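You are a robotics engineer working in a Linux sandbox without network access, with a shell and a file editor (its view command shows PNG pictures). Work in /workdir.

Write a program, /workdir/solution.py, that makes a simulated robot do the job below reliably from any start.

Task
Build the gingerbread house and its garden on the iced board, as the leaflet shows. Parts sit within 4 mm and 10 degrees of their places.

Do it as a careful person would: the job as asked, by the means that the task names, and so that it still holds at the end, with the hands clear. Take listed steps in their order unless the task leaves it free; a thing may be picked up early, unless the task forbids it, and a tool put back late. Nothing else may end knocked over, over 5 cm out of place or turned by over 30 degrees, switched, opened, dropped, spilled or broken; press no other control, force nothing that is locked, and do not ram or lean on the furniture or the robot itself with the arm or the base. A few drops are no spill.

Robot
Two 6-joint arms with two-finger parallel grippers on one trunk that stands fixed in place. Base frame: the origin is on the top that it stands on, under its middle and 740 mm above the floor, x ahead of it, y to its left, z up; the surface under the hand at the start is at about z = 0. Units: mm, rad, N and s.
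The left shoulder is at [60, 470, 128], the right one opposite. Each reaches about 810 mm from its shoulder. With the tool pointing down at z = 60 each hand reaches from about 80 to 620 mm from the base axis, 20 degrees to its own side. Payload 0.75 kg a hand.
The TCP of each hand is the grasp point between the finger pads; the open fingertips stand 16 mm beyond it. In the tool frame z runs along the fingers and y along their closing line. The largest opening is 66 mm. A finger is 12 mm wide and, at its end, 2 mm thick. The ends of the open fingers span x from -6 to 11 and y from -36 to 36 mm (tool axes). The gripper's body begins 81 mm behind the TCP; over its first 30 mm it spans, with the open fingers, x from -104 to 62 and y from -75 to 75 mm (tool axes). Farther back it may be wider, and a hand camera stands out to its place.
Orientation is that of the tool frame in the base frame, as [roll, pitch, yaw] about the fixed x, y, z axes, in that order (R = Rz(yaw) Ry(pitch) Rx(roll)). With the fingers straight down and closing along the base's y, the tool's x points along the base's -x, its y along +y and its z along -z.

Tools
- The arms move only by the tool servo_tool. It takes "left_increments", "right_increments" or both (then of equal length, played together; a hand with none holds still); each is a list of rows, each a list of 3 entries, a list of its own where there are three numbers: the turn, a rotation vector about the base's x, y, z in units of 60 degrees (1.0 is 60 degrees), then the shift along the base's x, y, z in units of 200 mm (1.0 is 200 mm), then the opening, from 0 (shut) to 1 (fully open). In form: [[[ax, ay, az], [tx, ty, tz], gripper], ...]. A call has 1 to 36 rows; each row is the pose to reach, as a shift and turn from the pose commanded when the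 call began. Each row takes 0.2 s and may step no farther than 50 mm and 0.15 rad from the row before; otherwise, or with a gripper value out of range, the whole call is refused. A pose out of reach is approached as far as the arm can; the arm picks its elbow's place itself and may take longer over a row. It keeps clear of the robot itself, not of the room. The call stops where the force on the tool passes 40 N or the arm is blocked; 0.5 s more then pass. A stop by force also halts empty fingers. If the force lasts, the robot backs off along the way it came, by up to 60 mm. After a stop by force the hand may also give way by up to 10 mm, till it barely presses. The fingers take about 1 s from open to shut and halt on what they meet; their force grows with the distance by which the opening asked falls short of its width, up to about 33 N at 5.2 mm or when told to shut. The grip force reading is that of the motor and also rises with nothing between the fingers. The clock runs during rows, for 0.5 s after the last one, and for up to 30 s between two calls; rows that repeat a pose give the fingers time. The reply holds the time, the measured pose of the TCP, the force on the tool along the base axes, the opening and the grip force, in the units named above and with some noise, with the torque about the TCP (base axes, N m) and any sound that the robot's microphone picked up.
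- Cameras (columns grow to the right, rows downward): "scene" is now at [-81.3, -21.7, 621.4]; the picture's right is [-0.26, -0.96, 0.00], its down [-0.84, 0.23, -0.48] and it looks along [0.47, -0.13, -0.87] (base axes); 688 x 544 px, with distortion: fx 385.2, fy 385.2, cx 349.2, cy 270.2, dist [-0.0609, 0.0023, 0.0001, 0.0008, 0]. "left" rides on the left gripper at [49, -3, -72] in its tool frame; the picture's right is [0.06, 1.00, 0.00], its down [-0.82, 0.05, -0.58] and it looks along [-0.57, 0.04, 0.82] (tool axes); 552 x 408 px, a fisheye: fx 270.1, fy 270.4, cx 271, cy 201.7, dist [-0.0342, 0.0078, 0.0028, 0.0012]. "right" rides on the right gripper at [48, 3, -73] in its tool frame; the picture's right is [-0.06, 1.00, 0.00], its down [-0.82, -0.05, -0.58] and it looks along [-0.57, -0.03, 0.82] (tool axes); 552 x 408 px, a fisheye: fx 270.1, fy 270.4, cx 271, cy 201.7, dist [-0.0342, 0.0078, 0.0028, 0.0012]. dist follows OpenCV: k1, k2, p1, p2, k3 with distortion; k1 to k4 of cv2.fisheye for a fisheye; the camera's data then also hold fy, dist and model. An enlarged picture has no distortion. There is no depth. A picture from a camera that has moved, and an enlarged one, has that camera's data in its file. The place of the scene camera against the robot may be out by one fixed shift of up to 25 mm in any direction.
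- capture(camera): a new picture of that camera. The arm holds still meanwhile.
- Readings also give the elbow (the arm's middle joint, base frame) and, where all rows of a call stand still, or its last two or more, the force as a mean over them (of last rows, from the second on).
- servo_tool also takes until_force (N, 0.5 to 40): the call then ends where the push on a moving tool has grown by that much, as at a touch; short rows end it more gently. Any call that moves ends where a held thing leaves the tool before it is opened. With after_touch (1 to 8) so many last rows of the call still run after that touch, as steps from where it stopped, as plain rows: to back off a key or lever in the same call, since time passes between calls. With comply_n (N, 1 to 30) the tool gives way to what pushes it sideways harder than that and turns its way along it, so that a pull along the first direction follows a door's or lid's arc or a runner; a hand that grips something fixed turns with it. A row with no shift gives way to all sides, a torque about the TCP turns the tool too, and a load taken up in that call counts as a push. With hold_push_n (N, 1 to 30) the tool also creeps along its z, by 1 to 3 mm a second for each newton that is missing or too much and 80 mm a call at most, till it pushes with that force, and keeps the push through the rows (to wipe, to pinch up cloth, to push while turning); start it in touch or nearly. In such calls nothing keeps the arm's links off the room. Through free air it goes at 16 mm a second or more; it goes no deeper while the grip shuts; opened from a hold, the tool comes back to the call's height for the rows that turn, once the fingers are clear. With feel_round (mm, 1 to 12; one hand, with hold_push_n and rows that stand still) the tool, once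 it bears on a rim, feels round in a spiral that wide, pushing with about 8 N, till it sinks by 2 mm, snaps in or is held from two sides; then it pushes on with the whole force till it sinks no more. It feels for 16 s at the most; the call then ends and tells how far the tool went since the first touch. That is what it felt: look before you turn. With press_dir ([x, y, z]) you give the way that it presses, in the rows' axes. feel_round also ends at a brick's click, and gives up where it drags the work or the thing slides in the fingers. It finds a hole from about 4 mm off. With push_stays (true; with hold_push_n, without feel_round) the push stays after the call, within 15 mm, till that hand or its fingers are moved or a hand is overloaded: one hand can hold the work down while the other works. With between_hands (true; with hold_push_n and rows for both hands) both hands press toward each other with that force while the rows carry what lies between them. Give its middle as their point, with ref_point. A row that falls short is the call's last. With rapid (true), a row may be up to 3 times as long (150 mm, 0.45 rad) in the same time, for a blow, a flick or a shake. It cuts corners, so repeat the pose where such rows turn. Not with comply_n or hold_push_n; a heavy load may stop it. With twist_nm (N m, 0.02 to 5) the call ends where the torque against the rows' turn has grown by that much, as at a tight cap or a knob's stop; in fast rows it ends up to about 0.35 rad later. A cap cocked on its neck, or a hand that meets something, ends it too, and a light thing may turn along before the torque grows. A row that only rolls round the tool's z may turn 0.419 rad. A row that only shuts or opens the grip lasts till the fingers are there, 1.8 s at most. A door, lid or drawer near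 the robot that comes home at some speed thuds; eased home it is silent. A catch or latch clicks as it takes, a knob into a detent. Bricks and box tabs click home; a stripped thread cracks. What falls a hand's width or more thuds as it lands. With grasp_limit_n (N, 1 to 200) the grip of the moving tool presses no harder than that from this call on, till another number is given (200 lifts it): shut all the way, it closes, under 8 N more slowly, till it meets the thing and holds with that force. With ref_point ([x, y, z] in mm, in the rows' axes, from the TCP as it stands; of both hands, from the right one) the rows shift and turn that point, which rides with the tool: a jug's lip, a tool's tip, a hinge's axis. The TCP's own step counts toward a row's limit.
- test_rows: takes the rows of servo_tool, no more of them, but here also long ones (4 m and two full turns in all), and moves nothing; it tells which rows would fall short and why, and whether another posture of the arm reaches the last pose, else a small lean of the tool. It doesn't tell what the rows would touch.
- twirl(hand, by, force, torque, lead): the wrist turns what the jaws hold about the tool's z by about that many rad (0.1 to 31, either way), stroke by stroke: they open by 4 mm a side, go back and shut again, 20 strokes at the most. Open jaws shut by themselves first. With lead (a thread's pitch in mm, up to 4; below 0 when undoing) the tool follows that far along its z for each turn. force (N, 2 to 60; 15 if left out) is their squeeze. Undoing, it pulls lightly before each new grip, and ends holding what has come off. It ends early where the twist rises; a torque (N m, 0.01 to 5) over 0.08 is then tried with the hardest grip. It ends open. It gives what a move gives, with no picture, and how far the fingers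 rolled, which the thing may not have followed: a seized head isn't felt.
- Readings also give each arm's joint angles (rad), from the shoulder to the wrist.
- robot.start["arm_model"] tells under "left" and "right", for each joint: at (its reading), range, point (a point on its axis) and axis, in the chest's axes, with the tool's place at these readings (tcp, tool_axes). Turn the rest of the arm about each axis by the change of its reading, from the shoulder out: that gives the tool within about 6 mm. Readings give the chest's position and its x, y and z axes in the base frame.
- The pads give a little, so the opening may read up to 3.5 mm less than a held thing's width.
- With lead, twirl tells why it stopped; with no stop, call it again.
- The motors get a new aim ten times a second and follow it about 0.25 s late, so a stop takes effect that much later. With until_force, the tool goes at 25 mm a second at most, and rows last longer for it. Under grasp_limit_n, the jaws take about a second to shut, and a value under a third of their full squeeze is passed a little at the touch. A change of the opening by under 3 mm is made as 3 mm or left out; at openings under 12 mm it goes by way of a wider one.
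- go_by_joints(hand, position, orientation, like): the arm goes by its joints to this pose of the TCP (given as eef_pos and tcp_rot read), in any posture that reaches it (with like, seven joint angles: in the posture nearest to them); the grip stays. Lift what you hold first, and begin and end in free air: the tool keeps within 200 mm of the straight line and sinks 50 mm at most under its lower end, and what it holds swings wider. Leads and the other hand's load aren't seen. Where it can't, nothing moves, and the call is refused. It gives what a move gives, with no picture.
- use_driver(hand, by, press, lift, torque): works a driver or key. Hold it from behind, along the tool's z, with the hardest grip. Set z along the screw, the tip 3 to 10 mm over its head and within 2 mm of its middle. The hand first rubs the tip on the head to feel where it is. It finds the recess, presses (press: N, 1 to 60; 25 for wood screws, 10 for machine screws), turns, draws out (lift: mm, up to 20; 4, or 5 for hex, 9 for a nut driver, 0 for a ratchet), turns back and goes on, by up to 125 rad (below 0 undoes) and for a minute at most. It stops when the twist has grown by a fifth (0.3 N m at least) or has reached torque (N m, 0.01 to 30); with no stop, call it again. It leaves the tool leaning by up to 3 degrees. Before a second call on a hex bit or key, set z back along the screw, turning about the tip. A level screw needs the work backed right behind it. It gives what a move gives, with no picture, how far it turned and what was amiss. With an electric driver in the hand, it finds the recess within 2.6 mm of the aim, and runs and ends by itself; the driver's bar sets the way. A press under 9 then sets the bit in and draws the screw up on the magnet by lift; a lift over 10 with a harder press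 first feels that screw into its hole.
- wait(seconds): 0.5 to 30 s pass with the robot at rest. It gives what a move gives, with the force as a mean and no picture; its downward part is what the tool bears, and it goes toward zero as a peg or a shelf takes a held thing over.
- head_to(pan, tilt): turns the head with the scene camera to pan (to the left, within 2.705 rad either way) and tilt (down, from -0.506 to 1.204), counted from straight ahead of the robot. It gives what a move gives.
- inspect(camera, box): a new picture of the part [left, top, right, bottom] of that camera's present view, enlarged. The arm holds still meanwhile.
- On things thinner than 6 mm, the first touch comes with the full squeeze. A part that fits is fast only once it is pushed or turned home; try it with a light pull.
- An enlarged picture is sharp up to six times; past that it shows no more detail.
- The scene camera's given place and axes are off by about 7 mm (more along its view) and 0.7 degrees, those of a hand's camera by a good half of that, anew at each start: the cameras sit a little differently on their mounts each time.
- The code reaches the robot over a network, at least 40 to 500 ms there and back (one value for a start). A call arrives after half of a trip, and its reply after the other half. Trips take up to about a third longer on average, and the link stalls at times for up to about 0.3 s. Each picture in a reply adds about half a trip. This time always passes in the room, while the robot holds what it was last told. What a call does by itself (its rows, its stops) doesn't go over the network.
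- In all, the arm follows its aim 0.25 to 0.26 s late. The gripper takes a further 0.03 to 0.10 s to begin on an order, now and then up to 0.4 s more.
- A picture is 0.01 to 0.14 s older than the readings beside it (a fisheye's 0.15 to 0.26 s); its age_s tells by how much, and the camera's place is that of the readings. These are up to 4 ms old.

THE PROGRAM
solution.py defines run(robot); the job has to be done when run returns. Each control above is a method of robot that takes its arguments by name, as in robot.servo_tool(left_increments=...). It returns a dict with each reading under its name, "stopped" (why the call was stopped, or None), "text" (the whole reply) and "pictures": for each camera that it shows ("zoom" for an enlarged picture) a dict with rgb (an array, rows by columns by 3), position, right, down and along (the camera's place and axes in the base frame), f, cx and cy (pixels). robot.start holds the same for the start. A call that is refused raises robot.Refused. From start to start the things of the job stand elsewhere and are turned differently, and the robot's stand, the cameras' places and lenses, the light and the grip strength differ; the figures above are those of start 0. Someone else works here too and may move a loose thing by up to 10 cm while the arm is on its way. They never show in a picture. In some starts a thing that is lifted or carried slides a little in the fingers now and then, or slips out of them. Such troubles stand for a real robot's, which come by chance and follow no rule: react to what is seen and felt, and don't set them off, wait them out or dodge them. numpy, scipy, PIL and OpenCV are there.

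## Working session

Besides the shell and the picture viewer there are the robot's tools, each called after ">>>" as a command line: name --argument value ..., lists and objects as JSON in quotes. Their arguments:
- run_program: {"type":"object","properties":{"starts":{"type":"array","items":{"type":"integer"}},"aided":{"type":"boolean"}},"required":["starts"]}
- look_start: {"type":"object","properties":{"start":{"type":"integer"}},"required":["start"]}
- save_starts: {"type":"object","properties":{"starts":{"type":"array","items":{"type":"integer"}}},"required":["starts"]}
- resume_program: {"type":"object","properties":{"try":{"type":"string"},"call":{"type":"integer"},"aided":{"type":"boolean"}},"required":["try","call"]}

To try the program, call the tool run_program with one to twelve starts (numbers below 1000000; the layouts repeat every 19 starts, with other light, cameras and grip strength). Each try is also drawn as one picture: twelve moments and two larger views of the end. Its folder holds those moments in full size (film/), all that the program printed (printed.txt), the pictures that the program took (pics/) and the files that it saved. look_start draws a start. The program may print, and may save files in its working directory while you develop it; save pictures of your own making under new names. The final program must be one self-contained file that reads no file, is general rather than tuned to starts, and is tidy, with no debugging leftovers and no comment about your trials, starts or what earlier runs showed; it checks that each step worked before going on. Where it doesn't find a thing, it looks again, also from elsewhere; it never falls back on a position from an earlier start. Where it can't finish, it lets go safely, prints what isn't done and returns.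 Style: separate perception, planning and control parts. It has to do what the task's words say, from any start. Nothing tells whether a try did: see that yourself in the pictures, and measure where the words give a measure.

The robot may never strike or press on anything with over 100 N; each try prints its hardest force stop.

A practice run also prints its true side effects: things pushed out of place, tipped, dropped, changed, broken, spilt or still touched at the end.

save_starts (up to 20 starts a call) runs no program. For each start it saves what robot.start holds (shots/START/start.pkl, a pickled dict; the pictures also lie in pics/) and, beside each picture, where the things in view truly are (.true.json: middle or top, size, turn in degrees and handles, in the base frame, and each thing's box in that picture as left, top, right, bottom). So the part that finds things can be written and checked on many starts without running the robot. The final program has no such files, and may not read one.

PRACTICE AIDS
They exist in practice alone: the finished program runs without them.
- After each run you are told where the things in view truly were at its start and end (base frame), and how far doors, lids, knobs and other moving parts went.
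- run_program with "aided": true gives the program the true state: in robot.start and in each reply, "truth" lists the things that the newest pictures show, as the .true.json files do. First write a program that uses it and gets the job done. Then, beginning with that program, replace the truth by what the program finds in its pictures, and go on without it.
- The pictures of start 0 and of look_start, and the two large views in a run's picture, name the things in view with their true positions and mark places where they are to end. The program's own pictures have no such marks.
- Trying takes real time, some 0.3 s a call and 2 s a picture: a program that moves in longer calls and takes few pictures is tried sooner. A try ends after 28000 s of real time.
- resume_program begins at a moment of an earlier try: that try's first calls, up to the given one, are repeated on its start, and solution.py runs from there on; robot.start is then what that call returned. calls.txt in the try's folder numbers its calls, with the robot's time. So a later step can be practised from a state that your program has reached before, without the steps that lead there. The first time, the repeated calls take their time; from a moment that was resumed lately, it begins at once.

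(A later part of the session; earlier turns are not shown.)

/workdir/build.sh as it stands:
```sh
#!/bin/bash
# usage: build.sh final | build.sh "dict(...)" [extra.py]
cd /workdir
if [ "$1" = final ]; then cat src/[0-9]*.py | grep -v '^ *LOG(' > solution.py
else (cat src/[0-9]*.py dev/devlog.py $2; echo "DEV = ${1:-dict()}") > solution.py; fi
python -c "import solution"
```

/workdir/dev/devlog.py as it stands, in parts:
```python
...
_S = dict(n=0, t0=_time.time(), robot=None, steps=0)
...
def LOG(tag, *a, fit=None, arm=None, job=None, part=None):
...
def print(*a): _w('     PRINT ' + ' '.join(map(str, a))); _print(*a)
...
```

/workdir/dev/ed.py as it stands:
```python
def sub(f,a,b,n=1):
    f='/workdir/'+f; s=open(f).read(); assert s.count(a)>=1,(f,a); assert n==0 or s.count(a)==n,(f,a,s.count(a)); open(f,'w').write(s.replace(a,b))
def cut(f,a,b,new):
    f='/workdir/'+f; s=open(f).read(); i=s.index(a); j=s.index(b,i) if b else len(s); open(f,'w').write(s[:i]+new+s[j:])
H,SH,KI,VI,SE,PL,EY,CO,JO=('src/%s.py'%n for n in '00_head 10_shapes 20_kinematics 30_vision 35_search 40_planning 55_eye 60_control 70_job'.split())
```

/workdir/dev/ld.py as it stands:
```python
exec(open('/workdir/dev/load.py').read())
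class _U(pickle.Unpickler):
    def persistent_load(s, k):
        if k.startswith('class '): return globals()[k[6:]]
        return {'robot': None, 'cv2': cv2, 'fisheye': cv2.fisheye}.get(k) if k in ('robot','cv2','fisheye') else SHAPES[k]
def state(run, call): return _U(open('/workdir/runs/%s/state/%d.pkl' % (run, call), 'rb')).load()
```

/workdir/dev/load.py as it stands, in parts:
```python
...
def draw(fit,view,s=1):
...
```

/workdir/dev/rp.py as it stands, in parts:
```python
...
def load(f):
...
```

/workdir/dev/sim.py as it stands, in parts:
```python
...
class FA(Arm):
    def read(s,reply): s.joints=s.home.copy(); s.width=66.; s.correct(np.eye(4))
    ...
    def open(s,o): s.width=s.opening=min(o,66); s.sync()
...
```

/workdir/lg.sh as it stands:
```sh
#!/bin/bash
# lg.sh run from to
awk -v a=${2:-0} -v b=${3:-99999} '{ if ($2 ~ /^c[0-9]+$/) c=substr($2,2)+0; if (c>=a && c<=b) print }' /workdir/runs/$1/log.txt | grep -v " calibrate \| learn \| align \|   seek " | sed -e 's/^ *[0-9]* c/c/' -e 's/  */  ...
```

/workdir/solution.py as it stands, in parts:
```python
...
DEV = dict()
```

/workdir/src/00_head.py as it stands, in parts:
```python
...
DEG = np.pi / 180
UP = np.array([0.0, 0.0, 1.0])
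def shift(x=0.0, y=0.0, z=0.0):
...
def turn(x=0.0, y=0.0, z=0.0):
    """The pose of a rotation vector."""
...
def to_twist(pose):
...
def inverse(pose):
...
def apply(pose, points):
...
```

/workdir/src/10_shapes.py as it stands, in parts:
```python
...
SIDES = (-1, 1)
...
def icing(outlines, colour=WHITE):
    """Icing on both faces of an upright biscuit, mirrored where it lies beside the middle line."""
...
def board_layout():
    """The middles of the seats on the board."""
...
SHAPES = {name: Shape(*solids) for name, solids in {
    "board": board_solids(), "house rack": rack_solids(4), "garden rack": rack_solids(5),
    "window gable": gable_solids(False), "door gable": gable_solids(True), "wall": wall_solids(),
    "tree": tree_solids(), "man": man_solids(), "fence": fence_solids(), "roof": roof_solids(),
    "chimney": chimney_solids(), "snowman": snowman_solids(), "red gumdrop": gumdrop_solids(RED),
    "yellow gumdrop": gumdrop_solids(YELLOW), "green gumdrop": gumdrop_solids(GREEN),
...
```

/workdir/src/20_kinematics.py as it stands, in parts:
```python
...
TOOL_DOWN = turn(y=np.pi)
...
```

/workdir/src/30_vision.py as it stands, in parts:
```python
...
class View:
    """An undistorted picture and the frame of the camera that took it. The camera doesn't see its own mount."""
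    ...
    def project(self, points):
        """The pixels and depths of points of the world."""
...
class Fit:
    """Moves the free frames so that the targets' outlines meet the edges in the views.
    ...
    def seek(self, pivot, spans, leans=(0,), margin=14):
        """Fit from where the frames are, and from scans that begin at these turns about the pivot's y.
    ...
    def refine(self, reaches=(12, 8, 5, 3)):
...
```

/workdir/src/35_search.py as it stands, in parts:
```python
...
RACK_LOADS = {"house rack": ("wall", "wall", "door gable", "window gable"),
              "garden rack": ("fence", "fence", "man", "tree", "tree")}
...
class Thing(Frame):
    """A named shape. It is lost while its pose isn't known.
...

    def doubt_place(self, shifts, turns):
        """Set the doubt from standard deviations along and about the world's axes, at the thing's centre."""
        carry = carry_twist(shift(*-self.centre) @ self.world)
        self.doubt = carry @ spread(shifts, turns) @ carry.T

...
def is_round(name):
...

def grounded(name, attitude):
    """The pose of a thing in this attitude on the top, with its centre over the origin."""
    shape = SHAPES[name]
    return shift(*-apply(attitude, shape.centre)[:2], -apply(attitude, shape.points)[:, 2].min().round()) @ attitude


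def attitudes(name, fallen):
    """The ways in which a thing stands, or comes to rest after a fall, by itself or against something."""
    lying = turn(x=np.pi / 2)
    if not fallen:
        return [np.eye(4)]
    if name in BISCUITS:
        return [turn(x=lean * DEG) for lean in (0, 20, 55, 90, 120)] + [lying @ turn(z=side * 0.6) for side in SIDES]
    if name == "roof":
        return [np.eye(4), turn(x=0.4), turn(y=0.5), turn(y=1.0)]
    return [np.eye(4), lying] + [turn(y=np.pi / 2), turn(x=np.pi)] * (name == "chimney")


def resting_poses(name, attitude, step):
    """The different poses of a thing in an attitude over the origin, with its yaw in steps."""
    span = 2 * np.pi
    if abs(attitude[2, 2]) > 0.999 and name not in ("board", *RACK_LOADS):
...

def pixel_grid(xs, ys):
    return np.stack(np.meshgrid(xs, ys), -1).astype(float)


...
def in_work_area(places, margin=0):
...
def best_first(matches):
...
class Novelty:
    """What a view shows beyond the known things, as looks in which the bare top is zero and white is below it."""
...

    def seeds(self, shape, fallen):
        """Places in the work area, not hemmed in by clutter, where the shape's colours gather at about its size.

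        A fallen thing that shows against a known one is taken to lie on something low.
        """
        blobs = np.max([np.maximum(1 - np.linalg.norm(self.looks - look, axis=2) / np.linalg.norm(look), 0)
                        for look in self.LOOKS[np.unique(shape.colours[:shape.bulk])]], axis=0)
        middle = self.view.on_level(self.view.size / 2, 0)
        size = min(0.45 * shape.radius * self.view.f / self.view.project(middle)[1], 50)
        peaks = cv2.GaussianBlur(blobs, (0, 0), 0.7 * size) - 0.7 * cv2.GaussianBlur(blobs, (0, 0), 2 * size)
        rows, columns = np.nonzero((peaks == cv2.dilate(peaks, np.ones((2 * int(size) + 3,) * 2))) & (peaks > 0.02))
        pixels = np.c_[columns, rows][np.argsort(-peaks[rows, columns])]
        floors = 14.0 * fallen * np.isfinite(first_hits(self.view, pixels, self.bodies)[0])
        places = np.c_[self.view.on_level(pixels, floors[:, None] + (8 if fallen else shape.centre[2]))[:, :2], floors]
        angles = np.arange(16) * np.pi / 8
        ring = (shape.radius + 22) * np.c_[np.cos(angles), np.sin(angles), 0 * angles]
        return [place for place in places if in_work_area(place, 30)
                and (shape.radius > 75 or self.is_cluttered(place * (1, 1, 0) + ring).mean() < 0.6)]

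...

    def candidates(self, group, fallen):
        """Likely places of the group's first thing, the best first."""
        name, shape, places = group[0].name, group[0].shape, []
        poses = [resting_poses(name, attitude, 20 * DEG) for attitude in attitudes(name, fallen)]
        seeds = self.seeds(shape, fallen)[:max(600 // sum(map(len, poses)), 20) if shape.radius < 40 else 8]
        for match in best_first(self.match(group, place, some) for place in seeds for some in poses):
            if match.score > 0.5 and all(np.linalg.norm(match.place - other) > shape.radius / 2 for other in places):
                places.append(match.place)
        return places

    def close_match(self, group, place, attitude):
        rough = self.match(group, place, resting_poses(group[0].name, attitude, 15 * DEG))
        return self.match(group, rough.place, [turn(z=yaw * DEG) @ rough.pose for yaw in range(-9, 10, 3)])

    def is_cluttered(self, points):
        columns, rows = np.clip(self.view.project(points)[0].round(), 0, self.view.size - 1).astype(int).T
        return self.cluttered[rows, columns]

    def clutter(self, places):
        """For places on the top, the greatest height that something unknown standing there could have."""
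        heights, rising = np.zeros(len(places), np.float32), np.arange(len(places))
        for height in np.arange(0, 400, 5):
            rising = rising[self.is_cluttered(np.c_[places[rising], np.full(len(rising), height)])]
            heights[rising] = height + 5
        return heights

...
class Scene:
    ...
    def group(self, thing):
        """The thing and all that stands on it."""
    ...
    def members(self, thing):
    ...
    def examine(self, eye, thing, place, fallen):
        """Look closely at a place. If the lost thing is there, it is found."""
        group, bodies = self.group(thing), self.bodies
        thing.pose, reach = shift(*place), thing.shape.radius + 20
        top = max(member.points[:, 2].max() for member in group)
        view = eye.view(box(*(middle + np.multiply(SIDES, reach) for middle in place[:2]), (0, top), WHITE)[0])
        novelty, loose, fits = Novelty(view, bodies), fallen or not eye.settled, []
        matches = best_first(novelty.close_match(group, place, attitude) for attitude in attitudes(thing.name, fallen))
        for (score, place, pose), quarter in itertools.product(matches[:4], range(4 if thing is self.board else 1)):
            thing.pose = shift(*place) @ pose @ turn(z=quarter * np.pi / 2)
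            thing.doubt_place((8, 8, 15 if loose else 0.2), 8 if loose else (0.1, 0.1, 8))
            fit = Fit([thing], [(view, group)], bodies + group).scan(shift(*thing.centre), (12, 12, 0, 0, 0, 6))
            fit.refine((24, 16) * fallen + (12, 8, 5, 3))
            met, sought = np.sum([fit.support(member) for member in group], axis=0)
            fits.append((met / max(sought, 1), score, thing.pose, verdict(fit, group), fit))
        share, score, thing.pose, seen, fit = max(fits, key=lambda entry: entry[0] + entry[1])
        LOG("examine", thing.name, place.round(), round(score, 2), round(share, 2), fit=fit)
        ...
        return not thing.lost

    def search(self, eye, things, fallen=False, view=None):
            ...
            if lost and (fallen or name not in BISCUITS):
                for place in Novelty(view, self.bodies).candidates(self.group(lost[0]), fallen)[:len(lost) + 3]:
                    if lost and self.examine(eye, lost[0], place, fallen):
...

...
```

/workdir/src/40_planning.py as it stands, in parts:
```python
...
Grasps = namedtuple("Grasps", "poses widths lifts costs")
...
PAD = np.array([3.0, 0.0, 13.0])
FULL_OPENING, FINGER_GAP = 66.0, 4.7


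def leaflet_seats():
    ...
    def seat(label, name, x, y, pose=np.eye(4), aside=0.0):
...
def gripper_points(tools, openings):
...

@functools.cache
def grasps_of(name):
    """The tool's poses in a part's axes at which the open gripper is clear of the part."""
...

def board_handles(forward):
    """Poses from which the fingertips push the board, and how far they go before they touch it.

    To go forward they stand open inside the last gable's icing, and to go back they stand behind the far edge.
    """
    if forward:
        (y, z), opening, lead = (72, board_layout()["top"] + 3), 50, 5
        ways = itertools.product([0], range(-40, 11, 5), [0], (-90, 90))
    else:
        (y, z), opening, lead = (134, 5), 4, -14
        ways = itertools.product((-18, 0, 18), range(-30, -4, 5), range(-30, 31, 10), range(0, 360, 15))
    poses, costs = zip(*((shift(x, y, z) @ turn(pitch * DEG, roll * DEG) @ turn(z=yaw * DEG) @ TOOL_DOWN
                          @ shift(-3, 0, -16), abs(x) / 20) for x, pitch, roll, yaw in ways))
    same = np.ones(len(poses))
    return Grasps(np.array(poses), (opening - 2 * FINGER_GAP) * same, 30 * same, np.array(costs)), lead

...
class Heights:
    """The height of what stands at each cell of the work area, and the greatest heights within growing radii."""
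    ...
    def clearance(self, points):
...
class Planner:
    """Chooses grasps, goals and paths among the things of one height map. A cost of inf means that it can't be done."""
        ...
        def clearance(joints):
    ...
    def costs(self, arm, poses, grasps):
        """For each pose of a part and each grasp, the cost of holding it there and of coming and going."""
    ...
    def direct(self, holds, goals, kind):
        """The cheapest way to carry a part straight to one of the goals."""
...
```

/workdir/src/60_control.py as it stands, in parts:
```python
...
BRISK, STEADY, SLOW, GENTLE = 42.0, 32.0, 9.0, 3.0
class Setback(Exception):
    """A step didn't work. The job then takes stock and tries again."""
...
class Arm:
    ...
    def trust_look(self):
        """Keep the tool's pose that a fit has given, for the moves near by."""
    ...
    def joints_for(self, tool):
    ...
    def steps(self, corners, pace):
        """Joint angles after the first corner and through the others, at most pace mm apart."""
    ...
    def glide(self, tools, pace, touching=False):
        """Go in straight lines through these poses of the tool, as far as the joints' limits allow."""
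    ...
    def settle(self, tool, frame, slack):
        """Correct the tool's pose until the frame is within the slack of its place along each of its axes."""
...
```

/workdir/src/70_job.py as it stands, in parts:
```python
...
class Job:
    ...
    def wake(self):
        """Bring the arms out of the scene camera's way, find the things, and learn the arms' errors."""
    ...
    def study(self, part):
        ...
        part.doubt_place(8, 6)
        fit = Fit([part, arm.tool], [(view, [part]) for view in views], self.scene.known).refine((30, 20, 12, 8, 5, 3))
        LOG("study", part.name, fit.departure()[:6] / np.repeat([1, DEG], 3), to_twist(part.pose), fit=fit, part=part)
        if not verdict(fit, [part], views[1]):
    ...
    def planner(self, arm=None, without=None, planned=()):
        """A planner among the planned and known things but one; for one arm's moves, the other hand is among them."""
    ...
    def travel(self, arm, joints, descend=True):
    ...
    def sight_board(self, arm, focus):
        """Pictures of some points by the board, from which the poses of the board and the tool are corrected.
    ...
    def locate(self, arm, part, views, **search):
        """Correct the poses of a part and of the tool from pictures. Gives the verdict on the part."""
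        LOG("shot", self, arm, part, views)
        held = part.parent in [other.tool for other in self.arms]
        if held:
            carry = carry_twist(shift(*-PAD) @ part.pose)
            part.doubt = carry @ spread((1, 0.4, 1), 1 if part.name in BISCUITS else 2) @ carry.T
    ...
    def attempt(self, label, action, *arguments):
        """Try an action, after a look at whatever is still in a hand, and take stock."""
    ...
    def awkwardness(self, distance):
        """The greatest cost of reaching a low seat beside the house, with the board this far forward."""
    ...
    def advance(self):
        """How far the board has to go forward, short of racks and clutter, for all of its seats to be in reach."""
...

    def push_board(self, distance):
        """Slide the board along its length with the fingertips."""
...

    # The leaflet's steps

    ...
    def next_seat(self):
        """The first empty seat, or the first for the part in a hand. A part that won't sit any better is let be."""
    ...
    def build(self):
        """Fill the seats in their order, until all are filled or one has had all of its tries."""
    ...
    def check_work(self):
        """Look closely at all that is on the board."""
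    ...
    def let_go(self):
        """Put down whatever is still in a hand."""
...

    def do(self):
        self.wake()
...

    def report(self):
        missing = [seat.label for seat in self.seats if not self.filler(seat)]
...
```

View /workdir/v/a.png

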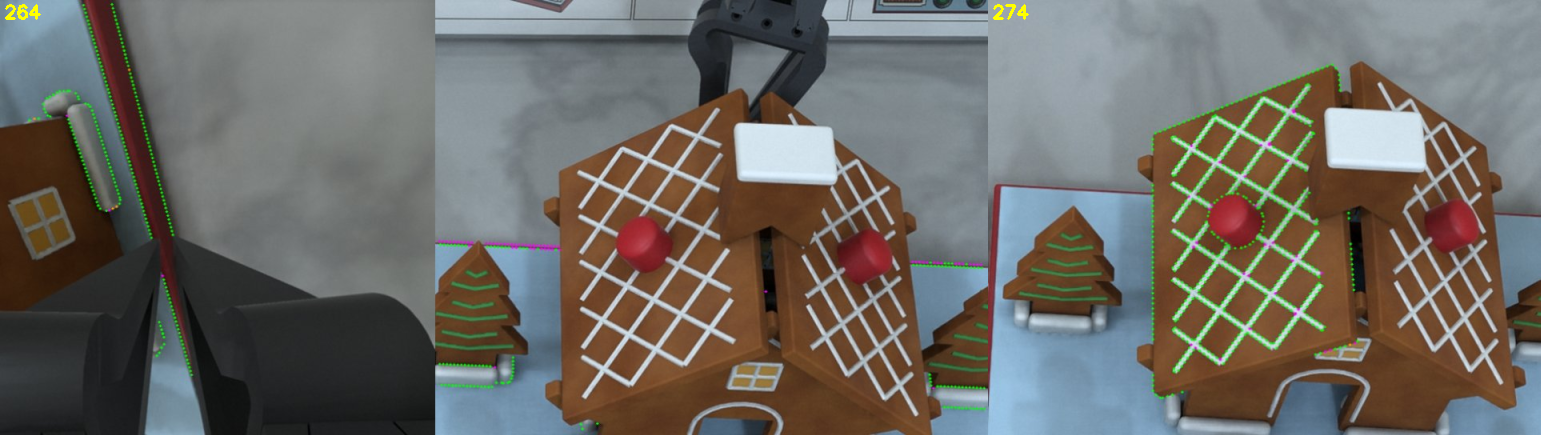

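```bash
cd /workdir; cat > dev/t30.py <<'E'
exec(open('/workdir/dev/ld.py').read())
for run,call,d in (('023_start40',722,-85),('023_start47',729,-105)):
    s0=min(int(f[:-4]) for f in os.listdir('/workdir/runs/%s/state'%run)); job=state(run,s0)
    print([(k,round(job.awkwardness(k),1)) for k in (0,20,40,60,80,100,120)])
    job=state(run,call); board=job.scene.board
    ways=list(itertools.product((-36,-18,0,18,36),range(-40,1,5),range(-60,61,10),range(0,360,15)))
    poses=np.array([shift(x,134,5)@turn(p*DEG,r*DEG)@turn(z=y*DEG)@TOOL_DOWN@shift(-3,0,-16) for x,p,r,y in ways])
    one=np.ones(len(poses)); handles=Grasps(poses,(4-2*FINGER_GAP)*one,30*one,0*one)
    goal,bare=board.pose@shift(y=d),Planner(Heights(job.clutter,job.columns),job.arms)
    for arm in job.arms:
        c=bare.costs(arm,goal[None],handles)[0]+job.planner().costs(arm,board.pose[None],handles)[0]
        ok=np.flatnonzero(np.isfinite(c)); 
        if not len(ok): continue
        pts=gripper_points(board.pose@shift(y=-19)@poses[ok],4*one[ok])
        cl=np.min([p.shape.clearance(apply(inverse(p.world),pts.reshape(-1,3))).reshape(len(ok),-1).min(1) for p in job.scene.members(board)[1:]],0)
        for x in (0,18,36):
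            for i in [i for i in np.argsort(-cl) if abs(ways[ok[i]][0])==x][:3]: print(run,arm.side,ways[ok[i]],c[ok[i]].round(2),cl[i].round(1))
E
python dev/t30.py
```

```text
[(0, inf), (20, inf), (40, inf), (60, inf), (80, np.float64(1.3)), (100, np.float64(0.5)), (120, np.float64(0.3))]
023_start40 left (-36, 0, -40, 90) 2.65 1.0
023_start40 left (-36, 0, -40, 105) 3.52 -0.3
023_start40 right (0, -30, 30, 300) 4.25 8.2
023_start40 right (0, -30, 10, 285) 4.29 7.7
023_start40 right (0, -30, 0, 240) 3.14 6.5
023_start40 right (18, -30, 10, 270) 3.18 10.3
023_start40 right (18, -30, 10, 210) 3.52 8.0
023_start40 right (18, -30, 0, 225) 3.21 7.8
023_start40 right (36, -30, 10, 270) 3.16 10.6
023_start40 right (36, -30, 0, 285) 2.8 10.2
023_start40 right (36, -30, 40, 315) 4.05 9.6
[(0, inf), (20, inf), (40, inf), (60, inf), (80, inf), (100, np.float64(1.6)), (120, np.float64(0.7))]
023_start47 left (-18, -10, -30, 270) 2.42 -1.4
023_start47 left (-36, -15, -30, 285) 3.81 2.8
023_start47 left (-36, -15, -30, 255) 3.32 1.7
023_start47 left (-36, -15, -30, 270) 3.0 0.8
023_start47 right (0, -20, 20, 285) 2.63 0.6
023_start47 right (0, -15, 30, 270) 2.71 -1.7
023_start47 right (0, -15, 30, 255) 3.39 -4.0
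023_start47 right (18, -10, 20, 270) 1.72 -0.1
023_start47 right (18, -20, 20, 255) 2.78 -0.1
023_start47 right (18, -20, 30, 225) 3.35 -0.7
023_start47 right (36, -15, 30, 255) 3.33 1.8
023_start47 right (36, -10, 10, 270) 1.35 0.8
023_start47 right (36, -10, 20, 270) 1.33 0.7
```

```bash
cd /workdir; cp -r src src_bak3; python - <<'E'
exec(open('/workdir/dev/ed.py').read())
cut(PL,'def board_handles(forward):','@functools.cache\ndef skin','''def board_handles(forward):
    """For each hand that pushes the board, the poses that it can begin from, and how far it goes before it touches.

    Forward, one hand stands open inside the last gable's icing. Back, one stands behind each far corner.
    """
    places, opening, lead = ([(0, 72, board_layout()["top"] + 3)], 50, 5) if forward else (FAR_CORNERS, 4, -16)
    ways = (range(-40, 11, 5), [0], (-90, 90)) if forward else ((-20, -10, 0), range(-30, 31, 10), range(0, 360, 15))
    poses = np.array([turn(pitch * DEG, roll * DEG) @ turn(z=yaw * DEG) @ TOOL_DOWN @ shift(-3, 0, -16)
                      for pitch, roll, yaw in itertools.product(*ways)])
    same = np.ones(len(poses))
    return [Grasps(shift(*place) @ poses, (opening - 2 * FINGER_GAP) * same, 30 * same, 0 * same)
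            for place in places], lead


''')
sub(PL,'FULL_OPENING, FINGER_GAP = 66.0, 4.7\n','FULL_OPENING, FINGER_GAP = 66.0, 4.7\nFAR_CORNERS = (-105, 134, 5), (105, 134, 5)\n')
cut(JO,'    def push_board(self, distance):','    # The leaflet','''    def brace(self, arms, handles, reach):
        """Set one of the hands down at a handle of the board, from where it can go that far. Gives arm and handle."""
        board, bare = self.scene.board, Planner(Heights(self.clutter, self.columns), self.arms)
        end = board.pose[None] @ shift(y=reach)
        holds = {arm: handles._replace(costs=bare.costs(arm, end, handles)[0]) for arm in arms}
        plan = self.planner().direct(holds, board.pose[None], "push")
        if not plan.arm:
            raise Setback("the board can't be pushed")
        arm, handle, rise = plan.arm, plan.grasp.poses, shift(z=plan.grasp.lifts)
        LOG("slide", reach, plan.cost, arm.side, to_twist(handle))
        arm.opening = plan.grasp.widths + 2 * FINGER_GAP
        self.travel(arm, arm.joints_for(rise @ board.pose @ handle))
        self.sight_board(arm, apply(board.pose @ handle, [(0, -50, 16), (0, 50, 16)]))
        arm.trust_look()
        arm.glide([rise @ board.pose @ handle, board.pose @ handle], SLOW)
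        arm.settle(board.pose @ handle, shift(*PAD), (2, 2, 1.5))
        return arm, handle

    def push_board(self, distance):
        """Slide the board along its length with the fingertips. Two hands take short steps by turns."""
        board, (options, lead), handles = self.scene.board, board_handles(distance > 0), {}
        for option in options:
            handles.update([self.brace([arm for arm in self.arms if arm not in handles], option, distance + lead)])
        for along in np.linspace(0, distance + lead, 2 if len(handles) == 1 else 12)[1:]:
            for arm, handle in handles.items():
                arm.glide([board.pose @ shift(y=along) @ handle], 2 * GENTLE, touching=True)
        board.pose, board.showing, self.advanced = board.pose @ shift(y=distance), np.inf, self.advanced + distance
        for arm, handle in handles.items():
            arm.glide([board.pose @ handle, shift(z=30) @ board.pose @ handle], SLOW)

''')
E
cat > dev/t30.py <<'E'
exec(open('/workdir/dev/ld.py').read())
for run,call,d in (('023_start40',722,-85),('023_start47',729,-105)):
    job=state(run,call); board=job.scene.board
    opts,lead=board_handles(False); arms=job.arms[:]
    for handles in opts:
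        end,bare=board.pose@shift(y=d+lead),Planner(Heights(job.clutter,job.columns),job.arms)
        holds={arm:handles._replace(costs=bare.costs(arm,end[None],handles)[0]) for arm in arms}
        plan=job.planner().direct(holds,board.pose[None],'push'); arm=plan.arm
        if not arm: print('none'); continue
        arms.remove(arm)
        pts=gripper_points(board.pose@shift(y=-20)@plan.grasp.poses,4.0)
        print(run,arm.side,plan.cost,plan.grasp.poses[:3,:3].T.round(2).tolist(),min((p.shape.clearance(apply(inverse(p.world),pts)).min().round(1),p.name) for p in job.scene.members(board)[1:]))
E
python dev/t30.py
python - <<'E'
import pickle,numpy as np,re
for run,name in (('014_start4','roof'),('017_start7','roof'),('019_start37','door gable')):
    f=open('/workdir/runs/%s/truth.pkl'%run,'rb'); last=None; out=[]
    try:
      while True:
        n,T=pickle.load(f); k=[(t['centre'],t['yaw'],t['tilt']) for t in T if name in t['name']]
        for e in k:
            if e not in [o[1] for o in out]: out.append((n,e))
    except EOFError: pass
    print(run,*out[-9:],sep='\n   ')
E
```

```text
023_start40 right 0.061591611647385774 [[0.26, -0.97, -0.0], [-0.97, -0.26, 0.0], [-0.0, 0.0, -1.0]] (np.float64(-1.0), 'roof')
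none
023_start47 left 0.030611499504040837 [[0.25, 0.97, 0.04], [0.95, -0.26, 0.17], [0.17, -0.0, -0.98]] (np.float64(12.1), 'window gable')
023_start47 right 0.03321181686452628 [[-0.85, -0.5, 0.15], [-0.49, 0.87, 0.09], [-0.17, 0.0, -0.98]] (np.float64(16.3), 'roof')
014_start4
   (166, ([128.0, 110.0, 30.0], -178.0, 0))
   (167, ([407.0, 11.0, 166.0], 91.0, 40))
   (168, ([288.0, 476.0, 254.0], 180.0, 23))
   (175, ([287.0, 476.0, 254.0], 180.0, 23))
   (176, ([287.0, 476.0, 253.0], 180.0, 23))
   (185, ([287.0, 476.0, 253.0], 180.0, 22))
   (186, ([286.0, 476.0, 253.0], 180.0, 22))
   (196, ([286.0, 476.0, 254.0], 180.0, 22))
   (197, ([286.0, 476.0, 254.0], 180.0, 23))
017_start7
   (192, ([422.0, 58.0, 98.0], -93.0, 40))
   (192, ([416.0, -30.0, 104.0], 85.0, 37))
   (193, ([282.0, 479.0, 255.0], 125.0, 46))
   (195, ([405.0, -9.0, 186.0], 85.0, 37))
   (198, ([414.0, -33.0, 107.0], 86.0, 40))
   (201, ([415.0, -27.0, 100.0], 86.0, 38))
   (202, ([415.0, -25.0, 99.0], 86.0, 35))
   (203, ([412.0, -28.0, 96.0], 85.0, 34))
   (204, ([411.0, -144.0, 20.0], 85.0, 15))
019_start37
   (203, ([361.0, -32.0, 178.0], -89.0, 0))
   (206, ([363.0, -38.0, 79.0], -90.0, 1))
   (207, ([363.0, -38.0, 78.0], -90.0, 1))
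   (210, ([371.0, -38.0, 78.0], -90.0, 1))
   (211, ([371.0, -38.0, 67.0], -90.0, 1))
   (212, ([372.0, -38.0, 66.0], -90.0, 0))
   (213, ([371.0, -38.0, 66.0], -90.0, 0))
   (237, ([371.0, -39.0, 66.0], -90.0, 0))
   (239, ([355.0, -38.0, 64.0], -90.0, 19))
```

```bash
cd /workdir; grep -h "!!" runs/0{1,23}*/log.txt | sed -e 's/c[0-9]* //' -e 's/[-0-9.]\+/N/g' | cut -c1-140 | sort | uniq -c | sort -rn | head -14; grep -i "!!.*\(left the\|slip\|thud\|no longer\)" runs/0{1,23}*/log.txt | cut -c1-220 | head -20
```

```text
      1      !! stopped in row N (left hand): the held thing left the tool; the commanded pose is now the measured one stopped in row N (left hand):
      1      !! stopped in row N (left hand): the held thing left the tool; the commanded pose is now the measured one heard: thud / stopped in row 
      1      !! stopped in row N (left hand): the force on the tool passed its limit at N N (the readings are from after the stop) (hand on the othe
runs/014_start7/log.txt:     c121 !! stopped in row 11 (left hand): the held thing left the tool; the commanded pose is now the measured one heard: thud / stopped in row 11 (left hand): the held thing left the tool; the 
runs/019_start33/log.txt:     c226 !! stopped in row 9 (left hand): the held thing left the tool; the commanded pose is now the measured one stopped in row 9 (left hand): the held thing left the tool; the commanded pose 
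```

```bash
cd /workdir; ./lg.sh 014_start7 114 128 150 | tail -8; ./lg.sh 019_start33 215 245 150 | grep -v "agreement\|settle" | head -14; python - <<'E'
import pickle,numpy as np,re
for run,c in (('014_start7',121),('019_start33',226)):
    f=open('/workdir/runs/%s/truth.pkl'%run,'rb'); last={}
    try:
      while True:
        n,T=pickle.load(f)
        for t in T:
            k=(t['name'],tuple(t['centre']))
            if k not in last and c-8<n<c+25: print(run,n,t['name'],t['centre'],t['yaw'],t['tilt'])
            last[k]=1
    except EOFError: pass
E
grep -c "has slid" runs/0{19,23}*/log.txt | tr '\n' ' ' | sed 's/runs.//g; s/.log.txt//g'
```

```text
 File "solution.py", line 1571, in follow
 self.send(commands[first:first + 36])
 ~~~~~~~~~^^^^^^^^^^^^^^^^^^^^^^^^^^^^
 File "solution.py", line 1544, in send
 raise Setback(f"the {self.side} arm was stopped: {reply['stopped'] or 'out of reach'}")
<run_path>.Setback: the left arm was stopped: stopped in row 11 (left hand): the held thing left the tool; the commanded pose is now the measured one

 PRINT real 372 s, robot calls 342 s, cpu 31 s
c217 confirm roof True [0.1 -0.1 -0.1 -0. -0. 0.] #79 775/802
c217 step right roof
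c217 plan roof left top 2.18 [2.6 1.5 25. -0.8 3. 0.] 30
c218 confirm roof True [0. -0. -0.1 -0. 0. -0.] #80 881/904
c221 locate roof True [-0.5 -0.2 0. -0. 0. 0.2] corr [-0.2 0.1 0.9 0.1 -0.1 -0.] #81 722/766 ERR [0.8 0.8 -0.1] tilt 0/0
c223 gripped roof 16.50 18 [0.4 0.9 -0.6 0.1 0.1 0.4]
c226 !! stopped in row 9 (left hand): the held thing left the tool; the commanded pose is now the measured one stopped in row 9 (left hand): the held 
 PRINT right roof: the left arm was stopped: stopped in row 9 (left hand): the held thing left the tool; the commanded pose is now the measured one
c231 examine roof [205. 147.] 0.97 0.97 #82 885/909
c231 step right roof
c231 plan roof right seat 0.31 [3.7 -3.7 25.7 -2.6 1.1 0.8] 30
c232 confirm roof True [-0.1 0. -0.1 -0. -0. -0.] #83 884/905
c235 locate roof True [0.7 0.1 0.1 -0. -0.1 -0.] corr [0.9 0.4 1.1 -0.2 -0.1 0.1] #84 736/778 ERR [1.7 0.5 -0.2] tilt 0/0
c237 gripped roof 16.70 18 [0.6 0.1 2. -0.3 -0.3 -0.]
014_start7 114 gingerbread wall [307.0, 467.0, 238.0] -9.0 2
014_start7 115 gingerbread wall [287.0, 478.0, 231.0] 1.0 2
014_start7 117 gingerbread wall [421.0, 91.0, 160.0] -173.0 1
014_start7 118 gingerbread wall [408.0, 63.0, 146.0] 176.0 1
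014_start7 119 gingerbread wall [408.0, 62.0, 146.0] 176.0 1
014_start7 121 gingerbread wall [468.0, 263.0, 14.0] 115.0 107
019_start33 223 gingerbread roof [198.0, 307.0, 10.0] -177.0 0
019_start33 224 gingerbread roof [199.0, 307.0, 30.0] -177.0 0
019_start33 225 gingerbread roof [220.0, 174.0, 72.0] 29.0 0
019_start33 226 gingerbread roof [215.0, 145.0, 10.0] -1.0 0
019_start33 238 gingerbread roof [214.0, 145.0, 29.0] -1.0 0
019_start33 239 gingerbread roof [337.0, -22.0, 215.0] -142.0 65
019_start33 240 gingerbread roof [369.0, -137.0, 286.0] 102.0 45
019_start33 241 gingerbread roof [369.0, -138.0, 287.0] 102.0 45
019_start33 244 gingerbread roof [366.0, -144.0, 107.0] 94.0 40
019_start33 245 gingerbread roof [366.0, -145.0, 106.0] 94.0 40
019_start33 248 gingerbread roof [365.0, -144.0, 106.0] 93.0 40
019_start33 249 gingerbread roof [365.0, -137.0, 100.0] 94.0 40
019_start33 250 gingerbread roof [364.0, -135.0, 98.0] 93.0 40
019_start20:0 019_start21:0 019_start22:0 019_start24:0 019_start25:0 019_start27:0 019_start28:0 019_start29:0 019_start33:0 019_start37:0 023_start40:0 023_start47:0 023_start48:0 023_start49:1 023_start50:0 023_start51:0 023_start52:2 023_start53:0 023_start54:0 023_start55:1 
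```

```bash
cd /workdir; python - <<'E'
exec(open('/workdir/dev/ed.py').read())
cut(PL,'def board_handles(forward):','@functools.cache\ndef skin','''def board_handles(forward):
    """For each push on the board: the hands that may give it and their poses. Also the way to go before they touch.

    Forward, one hand stands open inside the last gable's icing. Back, one stands behind each far corner.
    """
    if forward:
        places, opening, lead = {("left", "right"): (0, 72, board_layout()["top"] + 3)}, 50, 5
        ways = itertools.product(range(-40, 11, 5), [0], (-90, 90))
    else:
        places, opening, lead = {("left",): (-110, 134, 5), ("right",): (110, 134, 5)}, 4, -16
        ways = itertools.product((-20, -10, 0), range(-30, 31, 10), range(0, 360, 15))
    poses = np.array([turn(pitch * DEG, roll * DEG) @ turn(z=yaw * DEG) @ TOOL_DOWN @ shift(-3, 0, -16)
                      for pitch, roll, yaw in ways])
    same = np.ones(len(poses))
    return {sides: Grasps(shift(*place) @ poses, (opening - 2 * FINGER_GAP) * same, 30 * same, 0 * same)
            for sides, place in places.items()}, lead


''')
sub(PL,'FAR_CORNERS = (-105, 134, 5), (105, 134, 5)\n','')
cut(JO,'    def brace(self, arms, handles, reach):','    # The leaflet','''    def brace(self, plan):
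        """Set a hand down where a push on the board begins."""
        if not plan.arm:
            raise Setback("the board can't be pushed")
        board, arm, handle, rise = self.scene.board, plan.arm, plan.grasp.poses, shift(z=plan.grasp.lifts)
        LOG("slide", plan.cost, arm.side, to_twist(handle))
        arm.opening = plan.grasp.widths + 2 * FINGER_GAP
        self.travel(arm, arm.joints_for(rise @ board.pose @ handle))
        self.sight_board(arm, apply(board.pose @ handle, [(-50, -50, 16), (50, 50, 16)]))
        arm.trust_look()
        arm.glide([rise @ board.pose @ handle, board.pose @ handle], SLOW)
        arm.settle(board.pose @ handle, shift(*PAD), (2, 2, 1.5))

    def push_board(self, distance):
        """Slide the board along its length with the fingertips. Two hands take short steps by turns."""
        board, (pushes, lead), plans = self.scene.board, board_handles(distance > 0), []
        motion = shift(*distance * board.pose[:3, 1])
        load = [Thing(part.name, motion @ part.world) for part in self.scene.members(board)[1:]]
        after, end = Planner(Heights(self.clutter, self.columns + load), self.arms), motion @ board.pose @ shift(y=lead)
        for sides, handles in pushes.items():
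            holds = {arm: handles._replace(costs=after.costs(arm, end[None], handles)[0])
                     for arm in self.arms if arm.side in sides}
            plans.append(self.planner().direct(holds, board.pose[None], "push"))
        for plan in plans:
            self.brace(plan)
        for along in np.linspace(0, distance + lead, 2 if len(plans) == 1 else 12)[1:]:
            for plan in plans:
                plan.arm.glide([board.pose @ shift(y=along) @ plan.grasp.poses], 2 * GENTLE, touching=True)
        board.pose, board.showing, self.advanced = motion @ board.pose, np.inf, self.advanced + distance
        for plan in plans:
            plan.arm.glide([shift(z=rise) @ board.pose @ plan.grasp.poses for rise in (0, plan.grasp.lifts)], SLOW)

''')
E
cat > dev/t30.py <<'E'
exec(open('/workdir/dev/ld.py').read())
for run,call,d in (('023_start40',722,-85),('023_start47',729,-105)):
    job=state(run,call); board=job.scene.board
    def brace(plan):
        if not plan.arm: print('none'); return
        pts=gripper_points(board.pose@shift(y=-20)@plan.grasp.poses,4.0)
        print(run,plan.arm.side,plan.cost,plan.grasp.poses[:3,:3].T.round(2).tolist(),min((p.shape.clearance(apply(inverse(p.world),pts)).min().round(1),p.name) for p in job.scene.members(board)[1:]))
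    job.brace=brace
    for a in job.arms: a.glide=lambda *a,**k: None
    job.push_board(d)
E
python dev/t30.py
```

```text
023_start40 left 0.29558052226504733 [[0.0, 1.0, -0.0], [0.94, -0.0, 0.34], [0.34, -0.0, -0.94]] (np.float64(24.0), 'tree')
023_start40 right 0.0317764024101516 [[-0.97, 0.25, -0.04], [0.26, 0.95, -0.17], [0.0, -0.17, -0.98]] (np.float64(11.1), 'window gable')
023_start47 left 0.030611499504040837 [[0.25, 0.97, 0.04], [0.95, -0.26, 0.17], [0.17, -0.0, -0.98]] (np.float64(15.0), 'roof')
023_start47 right 0.03417478522384381 [[-0.85, -0.5, 0.15], [-0.49, 0.87, 0.09], [-0.17, 0.0, -0.98]] (np.float64(15.9), 'tree')
```

```bash
cd /workdir; python - <<'E'
exec(open('/workdir/dev/ed.py').read())
cut(SE,'def grounded(name, attitude):','def pixel_grid','''def grounded(name, attitude):
    """The pose of a thing in this attitude on the top, with its centre over the origin."""
    shape = SHAPES[name]
    return shift(*-apply(attitude, shape.centre)[:2], -apply(attitude, shape.points)[:, 2].min().round()) @ attitude


def attitudes(name, fallen):
    """The way up in which a thing stands or, some 30 degrees apart, all the ways up in which it may have fallen."""
    return [turn(x=tilt) @ turn(z=spin) for tilt in np.arange(7 if fallen else 1) * np.pi / 6
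            for spin in np.linspace(0, np.pi, 1 if is_round(name) else max(round(6 * np.sin(tilt)), 1), False)]


def resting_poses(name, attitude, step):
    """The different poses of a thing in an attitude over the origin, with its yaw in steps."""
    span = 2 * np.pi
    if abs(attitude[2, 2]) > 0.999 and name not in ("board", *RACK_LOADS):
        span = step if is_round(name) else np.pi
    return [turn(z=yaw) @ grounded(name, attitude) for yaw in np.arange(0, span - step / 2, step)]


''')
sub(SE,'''    def doubt_place(self, shifts, turns):''','''    def remoteness(self, place):
        """How far a place is from the nearest haunt, as a share of how far a falling thing gets."""
        return min((np.linalg.norm((place - haunt)[:2]) / 120 for haunt in self.haunts), default=0)

    def doubt_place(self, shifts, turns):''')
sub(SE,'''    def seeds(self, shape, fallen):
        """Places in the work area, not hemmed in by clutter, where the shape's colours gather at about its size.

        A fallen thing that shows against a known one is taken to lie on something low.
        """
        blobs''','''    def seeds(self, thing, fallen):
        """Places in the work area, not hemmed in by clutter, where the thing's colours gather at about its size.

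        The likeliest come first. A fallen thing that shows against a known one is taken to lie on something low.
        """
        shape = thing.shape
        blobs''')
sub(SE,'''        pixels = np.c_[columns, rows][np.argsort(-peaks[rows, columns])]
''','''        pixels = np.c_[columns, rows]
''')
sub(SE,'''        angles = np.arange(16) * np.pi / 8
        ring = (shape.radius + 22) * np.c_[np.cos(angles), np.sin(angles), 0 * angles]
        return [place for place in places if in_work_area(place, 30)
''','''        likelihoods = peaks[rows, columns] / [1 + fallen * thing.remoteness(place) ** 2 for place in places]
        angles = np.arange(16) * np.pi / 8
        ring = (shape.radius + 22) * np.c_[np.cos(angles), np.sin(angles), 0 * angles]
        return [place for place in places[np.argsort(-likelihoods)] if in_work_area(place, 30)
''')
cut(SE,'    def candidates(self, group, fallen):','    def is_cluttered','''    def candidates(self, group, fallen):
        """Likely places of the group's first thing, the best first."""
        thing, radius, places = group[0], group[0].shape.radius, []
        poses = [resting_poses(thing.name, attitude, (30 if fallen else 20) * DEG)
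                 for attitude in attitudes(thing.name, fallen)]
        seeds = self.seeds(thing, fallen)[:5 if fallen else max(600 // len(poses[0]), 20) if radius < 40 else 8]
        matches = [self.match(group, place, some) for place in seeds for some in poses]
        for match in sorted(matches, key=lambda match: 0.1 * fallen * thing.remoteness(match.place) - match.score):
            if match.score > 0.5 and all(np.linalg.norm(match.place - other) > radius / 2 for other in places):
                places.append(match.place)
        return places

    def close_matches(self, group, place, fallen):
        """The few best poses of the group's first thing near a place, each turned in ever finer steps to suit."""
        name, matches = group[0].name, []
        ways = list(itertools.product(*[(0, *SIDES) if fallen else [0]] * 2, (0, *SIDES)))
        for match in best_first(self.match(group, place, resting_poses(name, attitude, 15 * DEG))
                                for attitude in attitudes(name, fallen))[:8]:
            for step in (12, 8, 5, 3)[not fallen:]:
                poses = [grounded(name, turn(*np.multiply(way, step * DEG)) @ match.pose) for way in ways]
                match = self.match(group, match.place, poses)
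            matches.append(match)
        return best_first(matches)[:5]

''')
sub(SE,'''        matches = best_first(novelty.close_match(group, place, attitude) for attitude in attitudes(thing.name, fallen))
        for (score, place, pose), quarter in itertools.product(matches[:4], range(4 if thing is self.board else 1)):
''','''        LOG("shot", self, thing, place, view, fallen)
        matches = novelty.close_matches(group, place, fallen)
        for (score, place, pose), quarter in itertools.product(matches, range(4 if thing is self.board else 1)):
''')
sub(JO,'''        fit = Fit([part, arm.tool], [(view, [part]) for view in views], self.scene.known).refine((30, 20, 12, 8, 5, 3))
''','''        LOG("shot", self, arm, part, views)
        fit = Fit([part, arm.tool], [(view, [part]) for view in views], self.scene.known)
        fit.seek(shift(*part.centre), (18, 18, 20, 0, 0, 0))
''')
cut(JO,'    def do(self):','    def report','''    def finish(self):
        self.check_work()
        self.build()
        self.let_go()

    def do(self):
        self.wake()
        for _ in range(self.TRIES):
            if not self.scene.board.lost and (distance := self.advance()):
                self.attempt("board", self.make_way, distance)
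            else:
                break
        self.build()
        self.finish()
        if self.advanced > 40:
            self.attempt("board", self.push_board, 15 - self.advanced)
            self.finish()

''')
E
cat > dev/t31.py <<'E'
# replay examine on saved pictures of run 022
exec(open('/workdir/dev/ld.py').read())
run='022_start38'
import re
calls=open('/workdir/runs/%s/calls.txt'%run).read().split('\n'); print(calls[565:569])
print(sorted(os.listdir('/workdir/runs/%s/pics'%run))[-6:]); print(sorted(int(f[:-4]) for f in os.listdir('/workdir/runs/%s/state'%run)))
E
python dev/t31.py; cat runs/022_start38/pics/$(ls runs/022_start38/pics | grep json | tail -1)
```

```text
['566 1145.1 s inspect', '567 1146.8 s inspect', '568 1148.2 s inspect', '569 1154.2 s servo_tool']
['670_zoom.json', '670_zoom.png', '672_zoom.json', '672_zoom.png', '673_zoom.json', '673_zoom.png']
[88, 101, 166, 191, 213, 226, 267, 291, 318, 345, 358, 415, 489, 541, 563, 615]
{"position": [-77.2, 0.1, 622.4], "right": [0.0007, -1.0, 0.0], "down": [-0.8685, -0.0006, -0.4957], "along": [0.4957, 0.0004, -0.8685], "f": 267.0, "cx": 351.5, "cy": 268.7, "age_s": 0.022}
```

```bash
cd /workdir; cat > dev/t31.py <<'E'
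# replay the fallen search on saved pictures of run 022 (scene camera)
exec(open('/workdir/dev/ld.py').read())
run='022_start38'; D='/workdir/runs/%s/'%run
calls=[int(l.split()[0]) for l in open(D+'calls.txt') if l.strip().endswith('inspect')]
pics=sorted(glob.glob(D+'pics/*_zoom.png')); print(len(calls),len(pics)); P=dict(zip(calls,pics))
def pic(c):
    p=json.load(open(P[c][:-3]+'json')); p['rgb']=cv2.imread(P[c])[:,:,::-1]; return p
ims=[]
def LOG(tag,*a,fit=None,**k):
    if tag=='examine': print(tag,*a,to_twist(thing.pose),round(time.process_time()-t0,1)); ims.append(cv2.resize(draw(fit,fit.sights[0][0]),(500,395)))
for s,name,whole,zoom in ((563,'tree',564,568),(358,'fence',359,363),(226,'man',227,231),(101,'tree',102,None),(489,'fence',490,493)):
    job=state(run,s); thing=next(t for t in job.scene.things if t.name==name and t.lost); t0=time.process_time()
    v=View(pic(whole),job.head.frame,job.head.cast)
    c=Novelty(v,job.scene.bodies).candidates([thing],True); print(name,thing.haunts,np.round(c),round(time.process_time()-t0,1))
    if zoom:
        z=View(pic(zoom),job.head.frame,job.head.cast); job.head.view=lambda p=None: z
        place=min(c,key=lambda p:np.linalg.norm(z.project(p)[0]-z.size/2))
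        job.scene.examine(job.head,thing,place,True)
cv2.imwrite('/workdir/v/a.png',np.vstack([np.hstack(ims[:2]),np.hstack(ims[2:4])]))
E
python dev/t31.py
```

```text
329 329
tree [array([ 295.27, -223.87,    0.  ])] [[ 383. -253.    0.]
 [ 340. -253.   14.]
 [ 303. -610.    0.]
 [ 276. -595.    0.]
 [ 315. -636.    0.]
 [ 408. -542.    0.]
 [ 426. -559.    0.]
 [ 448. -550.    0.]
 [ 439. -607.    0.]
 [ 454. -581.   -0.]
 [ 476. -590.    0.]] 7.4
examine tree [ 375. -262.   -0.] 0.96 0.97 [ 381.88 -242.01   27.61    1.2    -1.36    1.1 ] 19.3
fence [array([ 387.15, -257.58,    0.  ])] [[ 359. -254.    0.]
 [ 342. -246.   14.]
 [ 387. -255.   -0.]
 [ 372. -270.   -0.]
 [ 313. -580.    0.]
 [ 330. -585.    0.]
 [ 313. -603.    0.]
 [ 336. -602.    0.]
 [ 407. -550.   -0.]
 [ 406. -204.   14.]
 [ 423. -184.   14.]
 [ 454. -566.    0.]] 8.2
examine fence [ 368. -271.   -0.] 0.84 0.18 [ 377.93 -256.4    13.07    0.37   -1.42    2.12] 19.7
man [array([ 397.97, -288.95,    0.  ])] [[ 360. -253.    0.]
 [ 377. -273.    0.]
 [ 340. -246.   14.]
 [ 295. -608.    0.]
 [ 309. -635.    0.]
 [ 405. -549.   -0.]
 [ 449. -554.    0.]
 [ 465. -590.    0.]
 [ 445. -618.   -0.]] 6.4
examine man [ 372. -278.    0.] 0.86 0.3 [ 364.91 -250.52   27.26    1.59   -0.84    1.3 ] 16.3
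tree [array([ 317.69, -230.16,    0.  ])] [[ 357. -252.   -0.]
 [ 388. -268.   -0.]
 [ 303. -610.    0.]
 [ 276. -595.    0.]
 [ 315. -636.    0.]
 [ 408. -542.    0.]
 [ 365. -285.    0.]
 [ 426. -559.    0.]
 [ 448. -550.    0.]
 [ 438. -601.   -0.]
 [ 454. -581.   -0.]
 [ 476. -590.    0.]] 6.0
fence [array([ 358.66, -311.07,    0.  ])] [[ 378. -247.   -0.]
 [ 313. -580.    0.]
 [ 402. -247.    0.]
 [ 313. -603.    0.]
 [ 330. -585.    0.]
 [ 336. -602.    0.]
 [ 407. -550.   -0.]
 [ 335. -238.   14.]
 [ 454. -566.    0.]] 8.0
examine fence [ 377. -269.    0.] 0.85 0.22 [ 376.54 -271.41   38.46    2.32    2.05    0.2 ] 19.9
```

View /workdir/v/a.png

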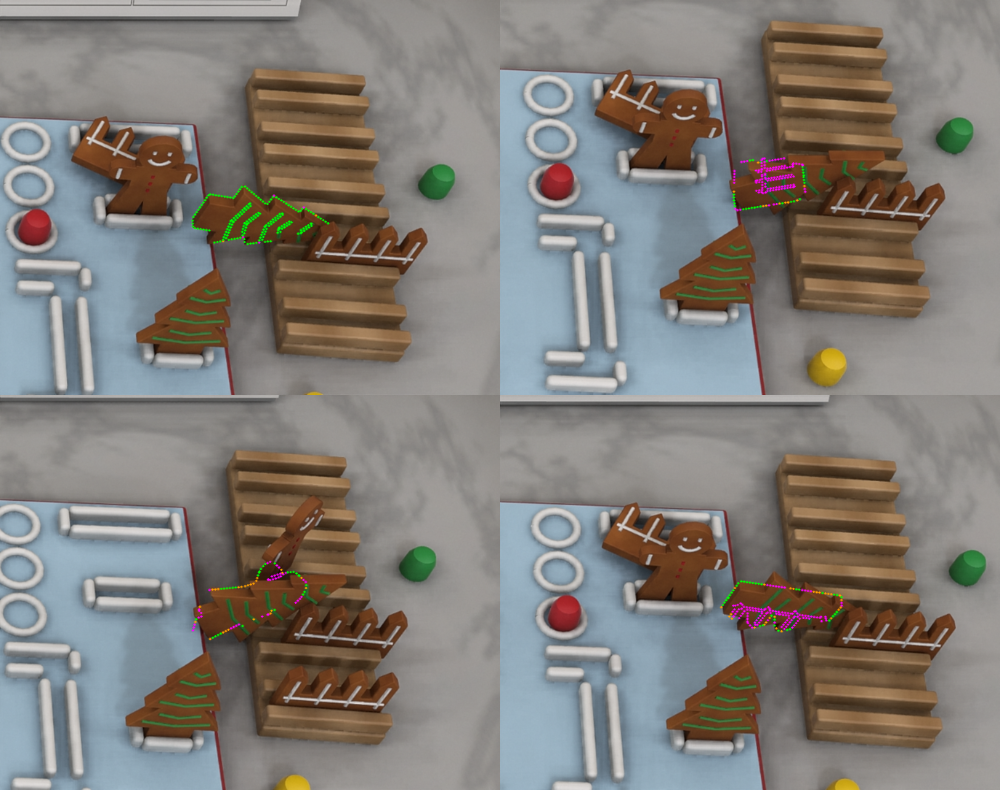

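```bash
cd /workdir; python - <<'E'
exec(open('/workdir/dev/ed.py').read())
sub(SE,'''        for match in best_first(self.match(group, place, resting_poses(name, attitude, 15 * DEG))
                                for attitude in attitudes(name, fallen))[:8]:''','''        for match in best_first(self.match(group, place, resting_poses(name, attitude, (24 if fallen else 15) * DEG))
                                for attitude in attitudes(name, fallen))[:6]:''')
sub(SE,'return best_first(matches)[:5]','return best_first(matches)[:4]')
sub(SE,'0.1 * fallen * thing.remoteness','0.15 * fallen * thing.remoteness')
sub(SE,'''fallen)[:len(lost) + 3]:''','''fallen)[:len(lost) + 3 - fallen]:''')
sub(SE,'[:5 if fallen else max','[:4 if fallen else max')
E
cat > dev/drops.py <<'E'
def _drops(R):
    job = Job(R); job.wake()
    for _ in range(6):
        if (d := job.advance()): job.attempt("board", job.make_way, d)
    _S['steps'] = 0
    if int(abs(R.start['left_eef_pos'][0] * 10)) % 2 and not job.advanced: job.seats = [job.seats[i] for i in (7, 10, 9, 11, 17, 8, 18)]
    else: job.seats = job.seats[:7]
    job.TRIES = 4
    if job.advanced: DEV['drop'] = lambda n: 0.15
    try:
        while (seat := job.next_seat()):
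            job.build()
            if (seat := job.next_seat()):
                print('GIVE UP', seat.label); job.let_go(); job.seats = [s for s in job.seats if s is not seat]
                if any(p.lost for p in job.scene.things if p.name == seat.name): break
    except _Done: pass
    if job.advanced:
        DEV['steps'] = 99; job.attempt("board", job.push_board, 15 - job.advanced); job.check_work()
    job.report()
E
./build.sh "dict(run=_drops,drop=lambda n:0.45,steps=15)" dev/drops.py; rm -rf runs/021_* runs/00[2-9]_* runs/010_* runs/011_*
```

```text
(no output)
```

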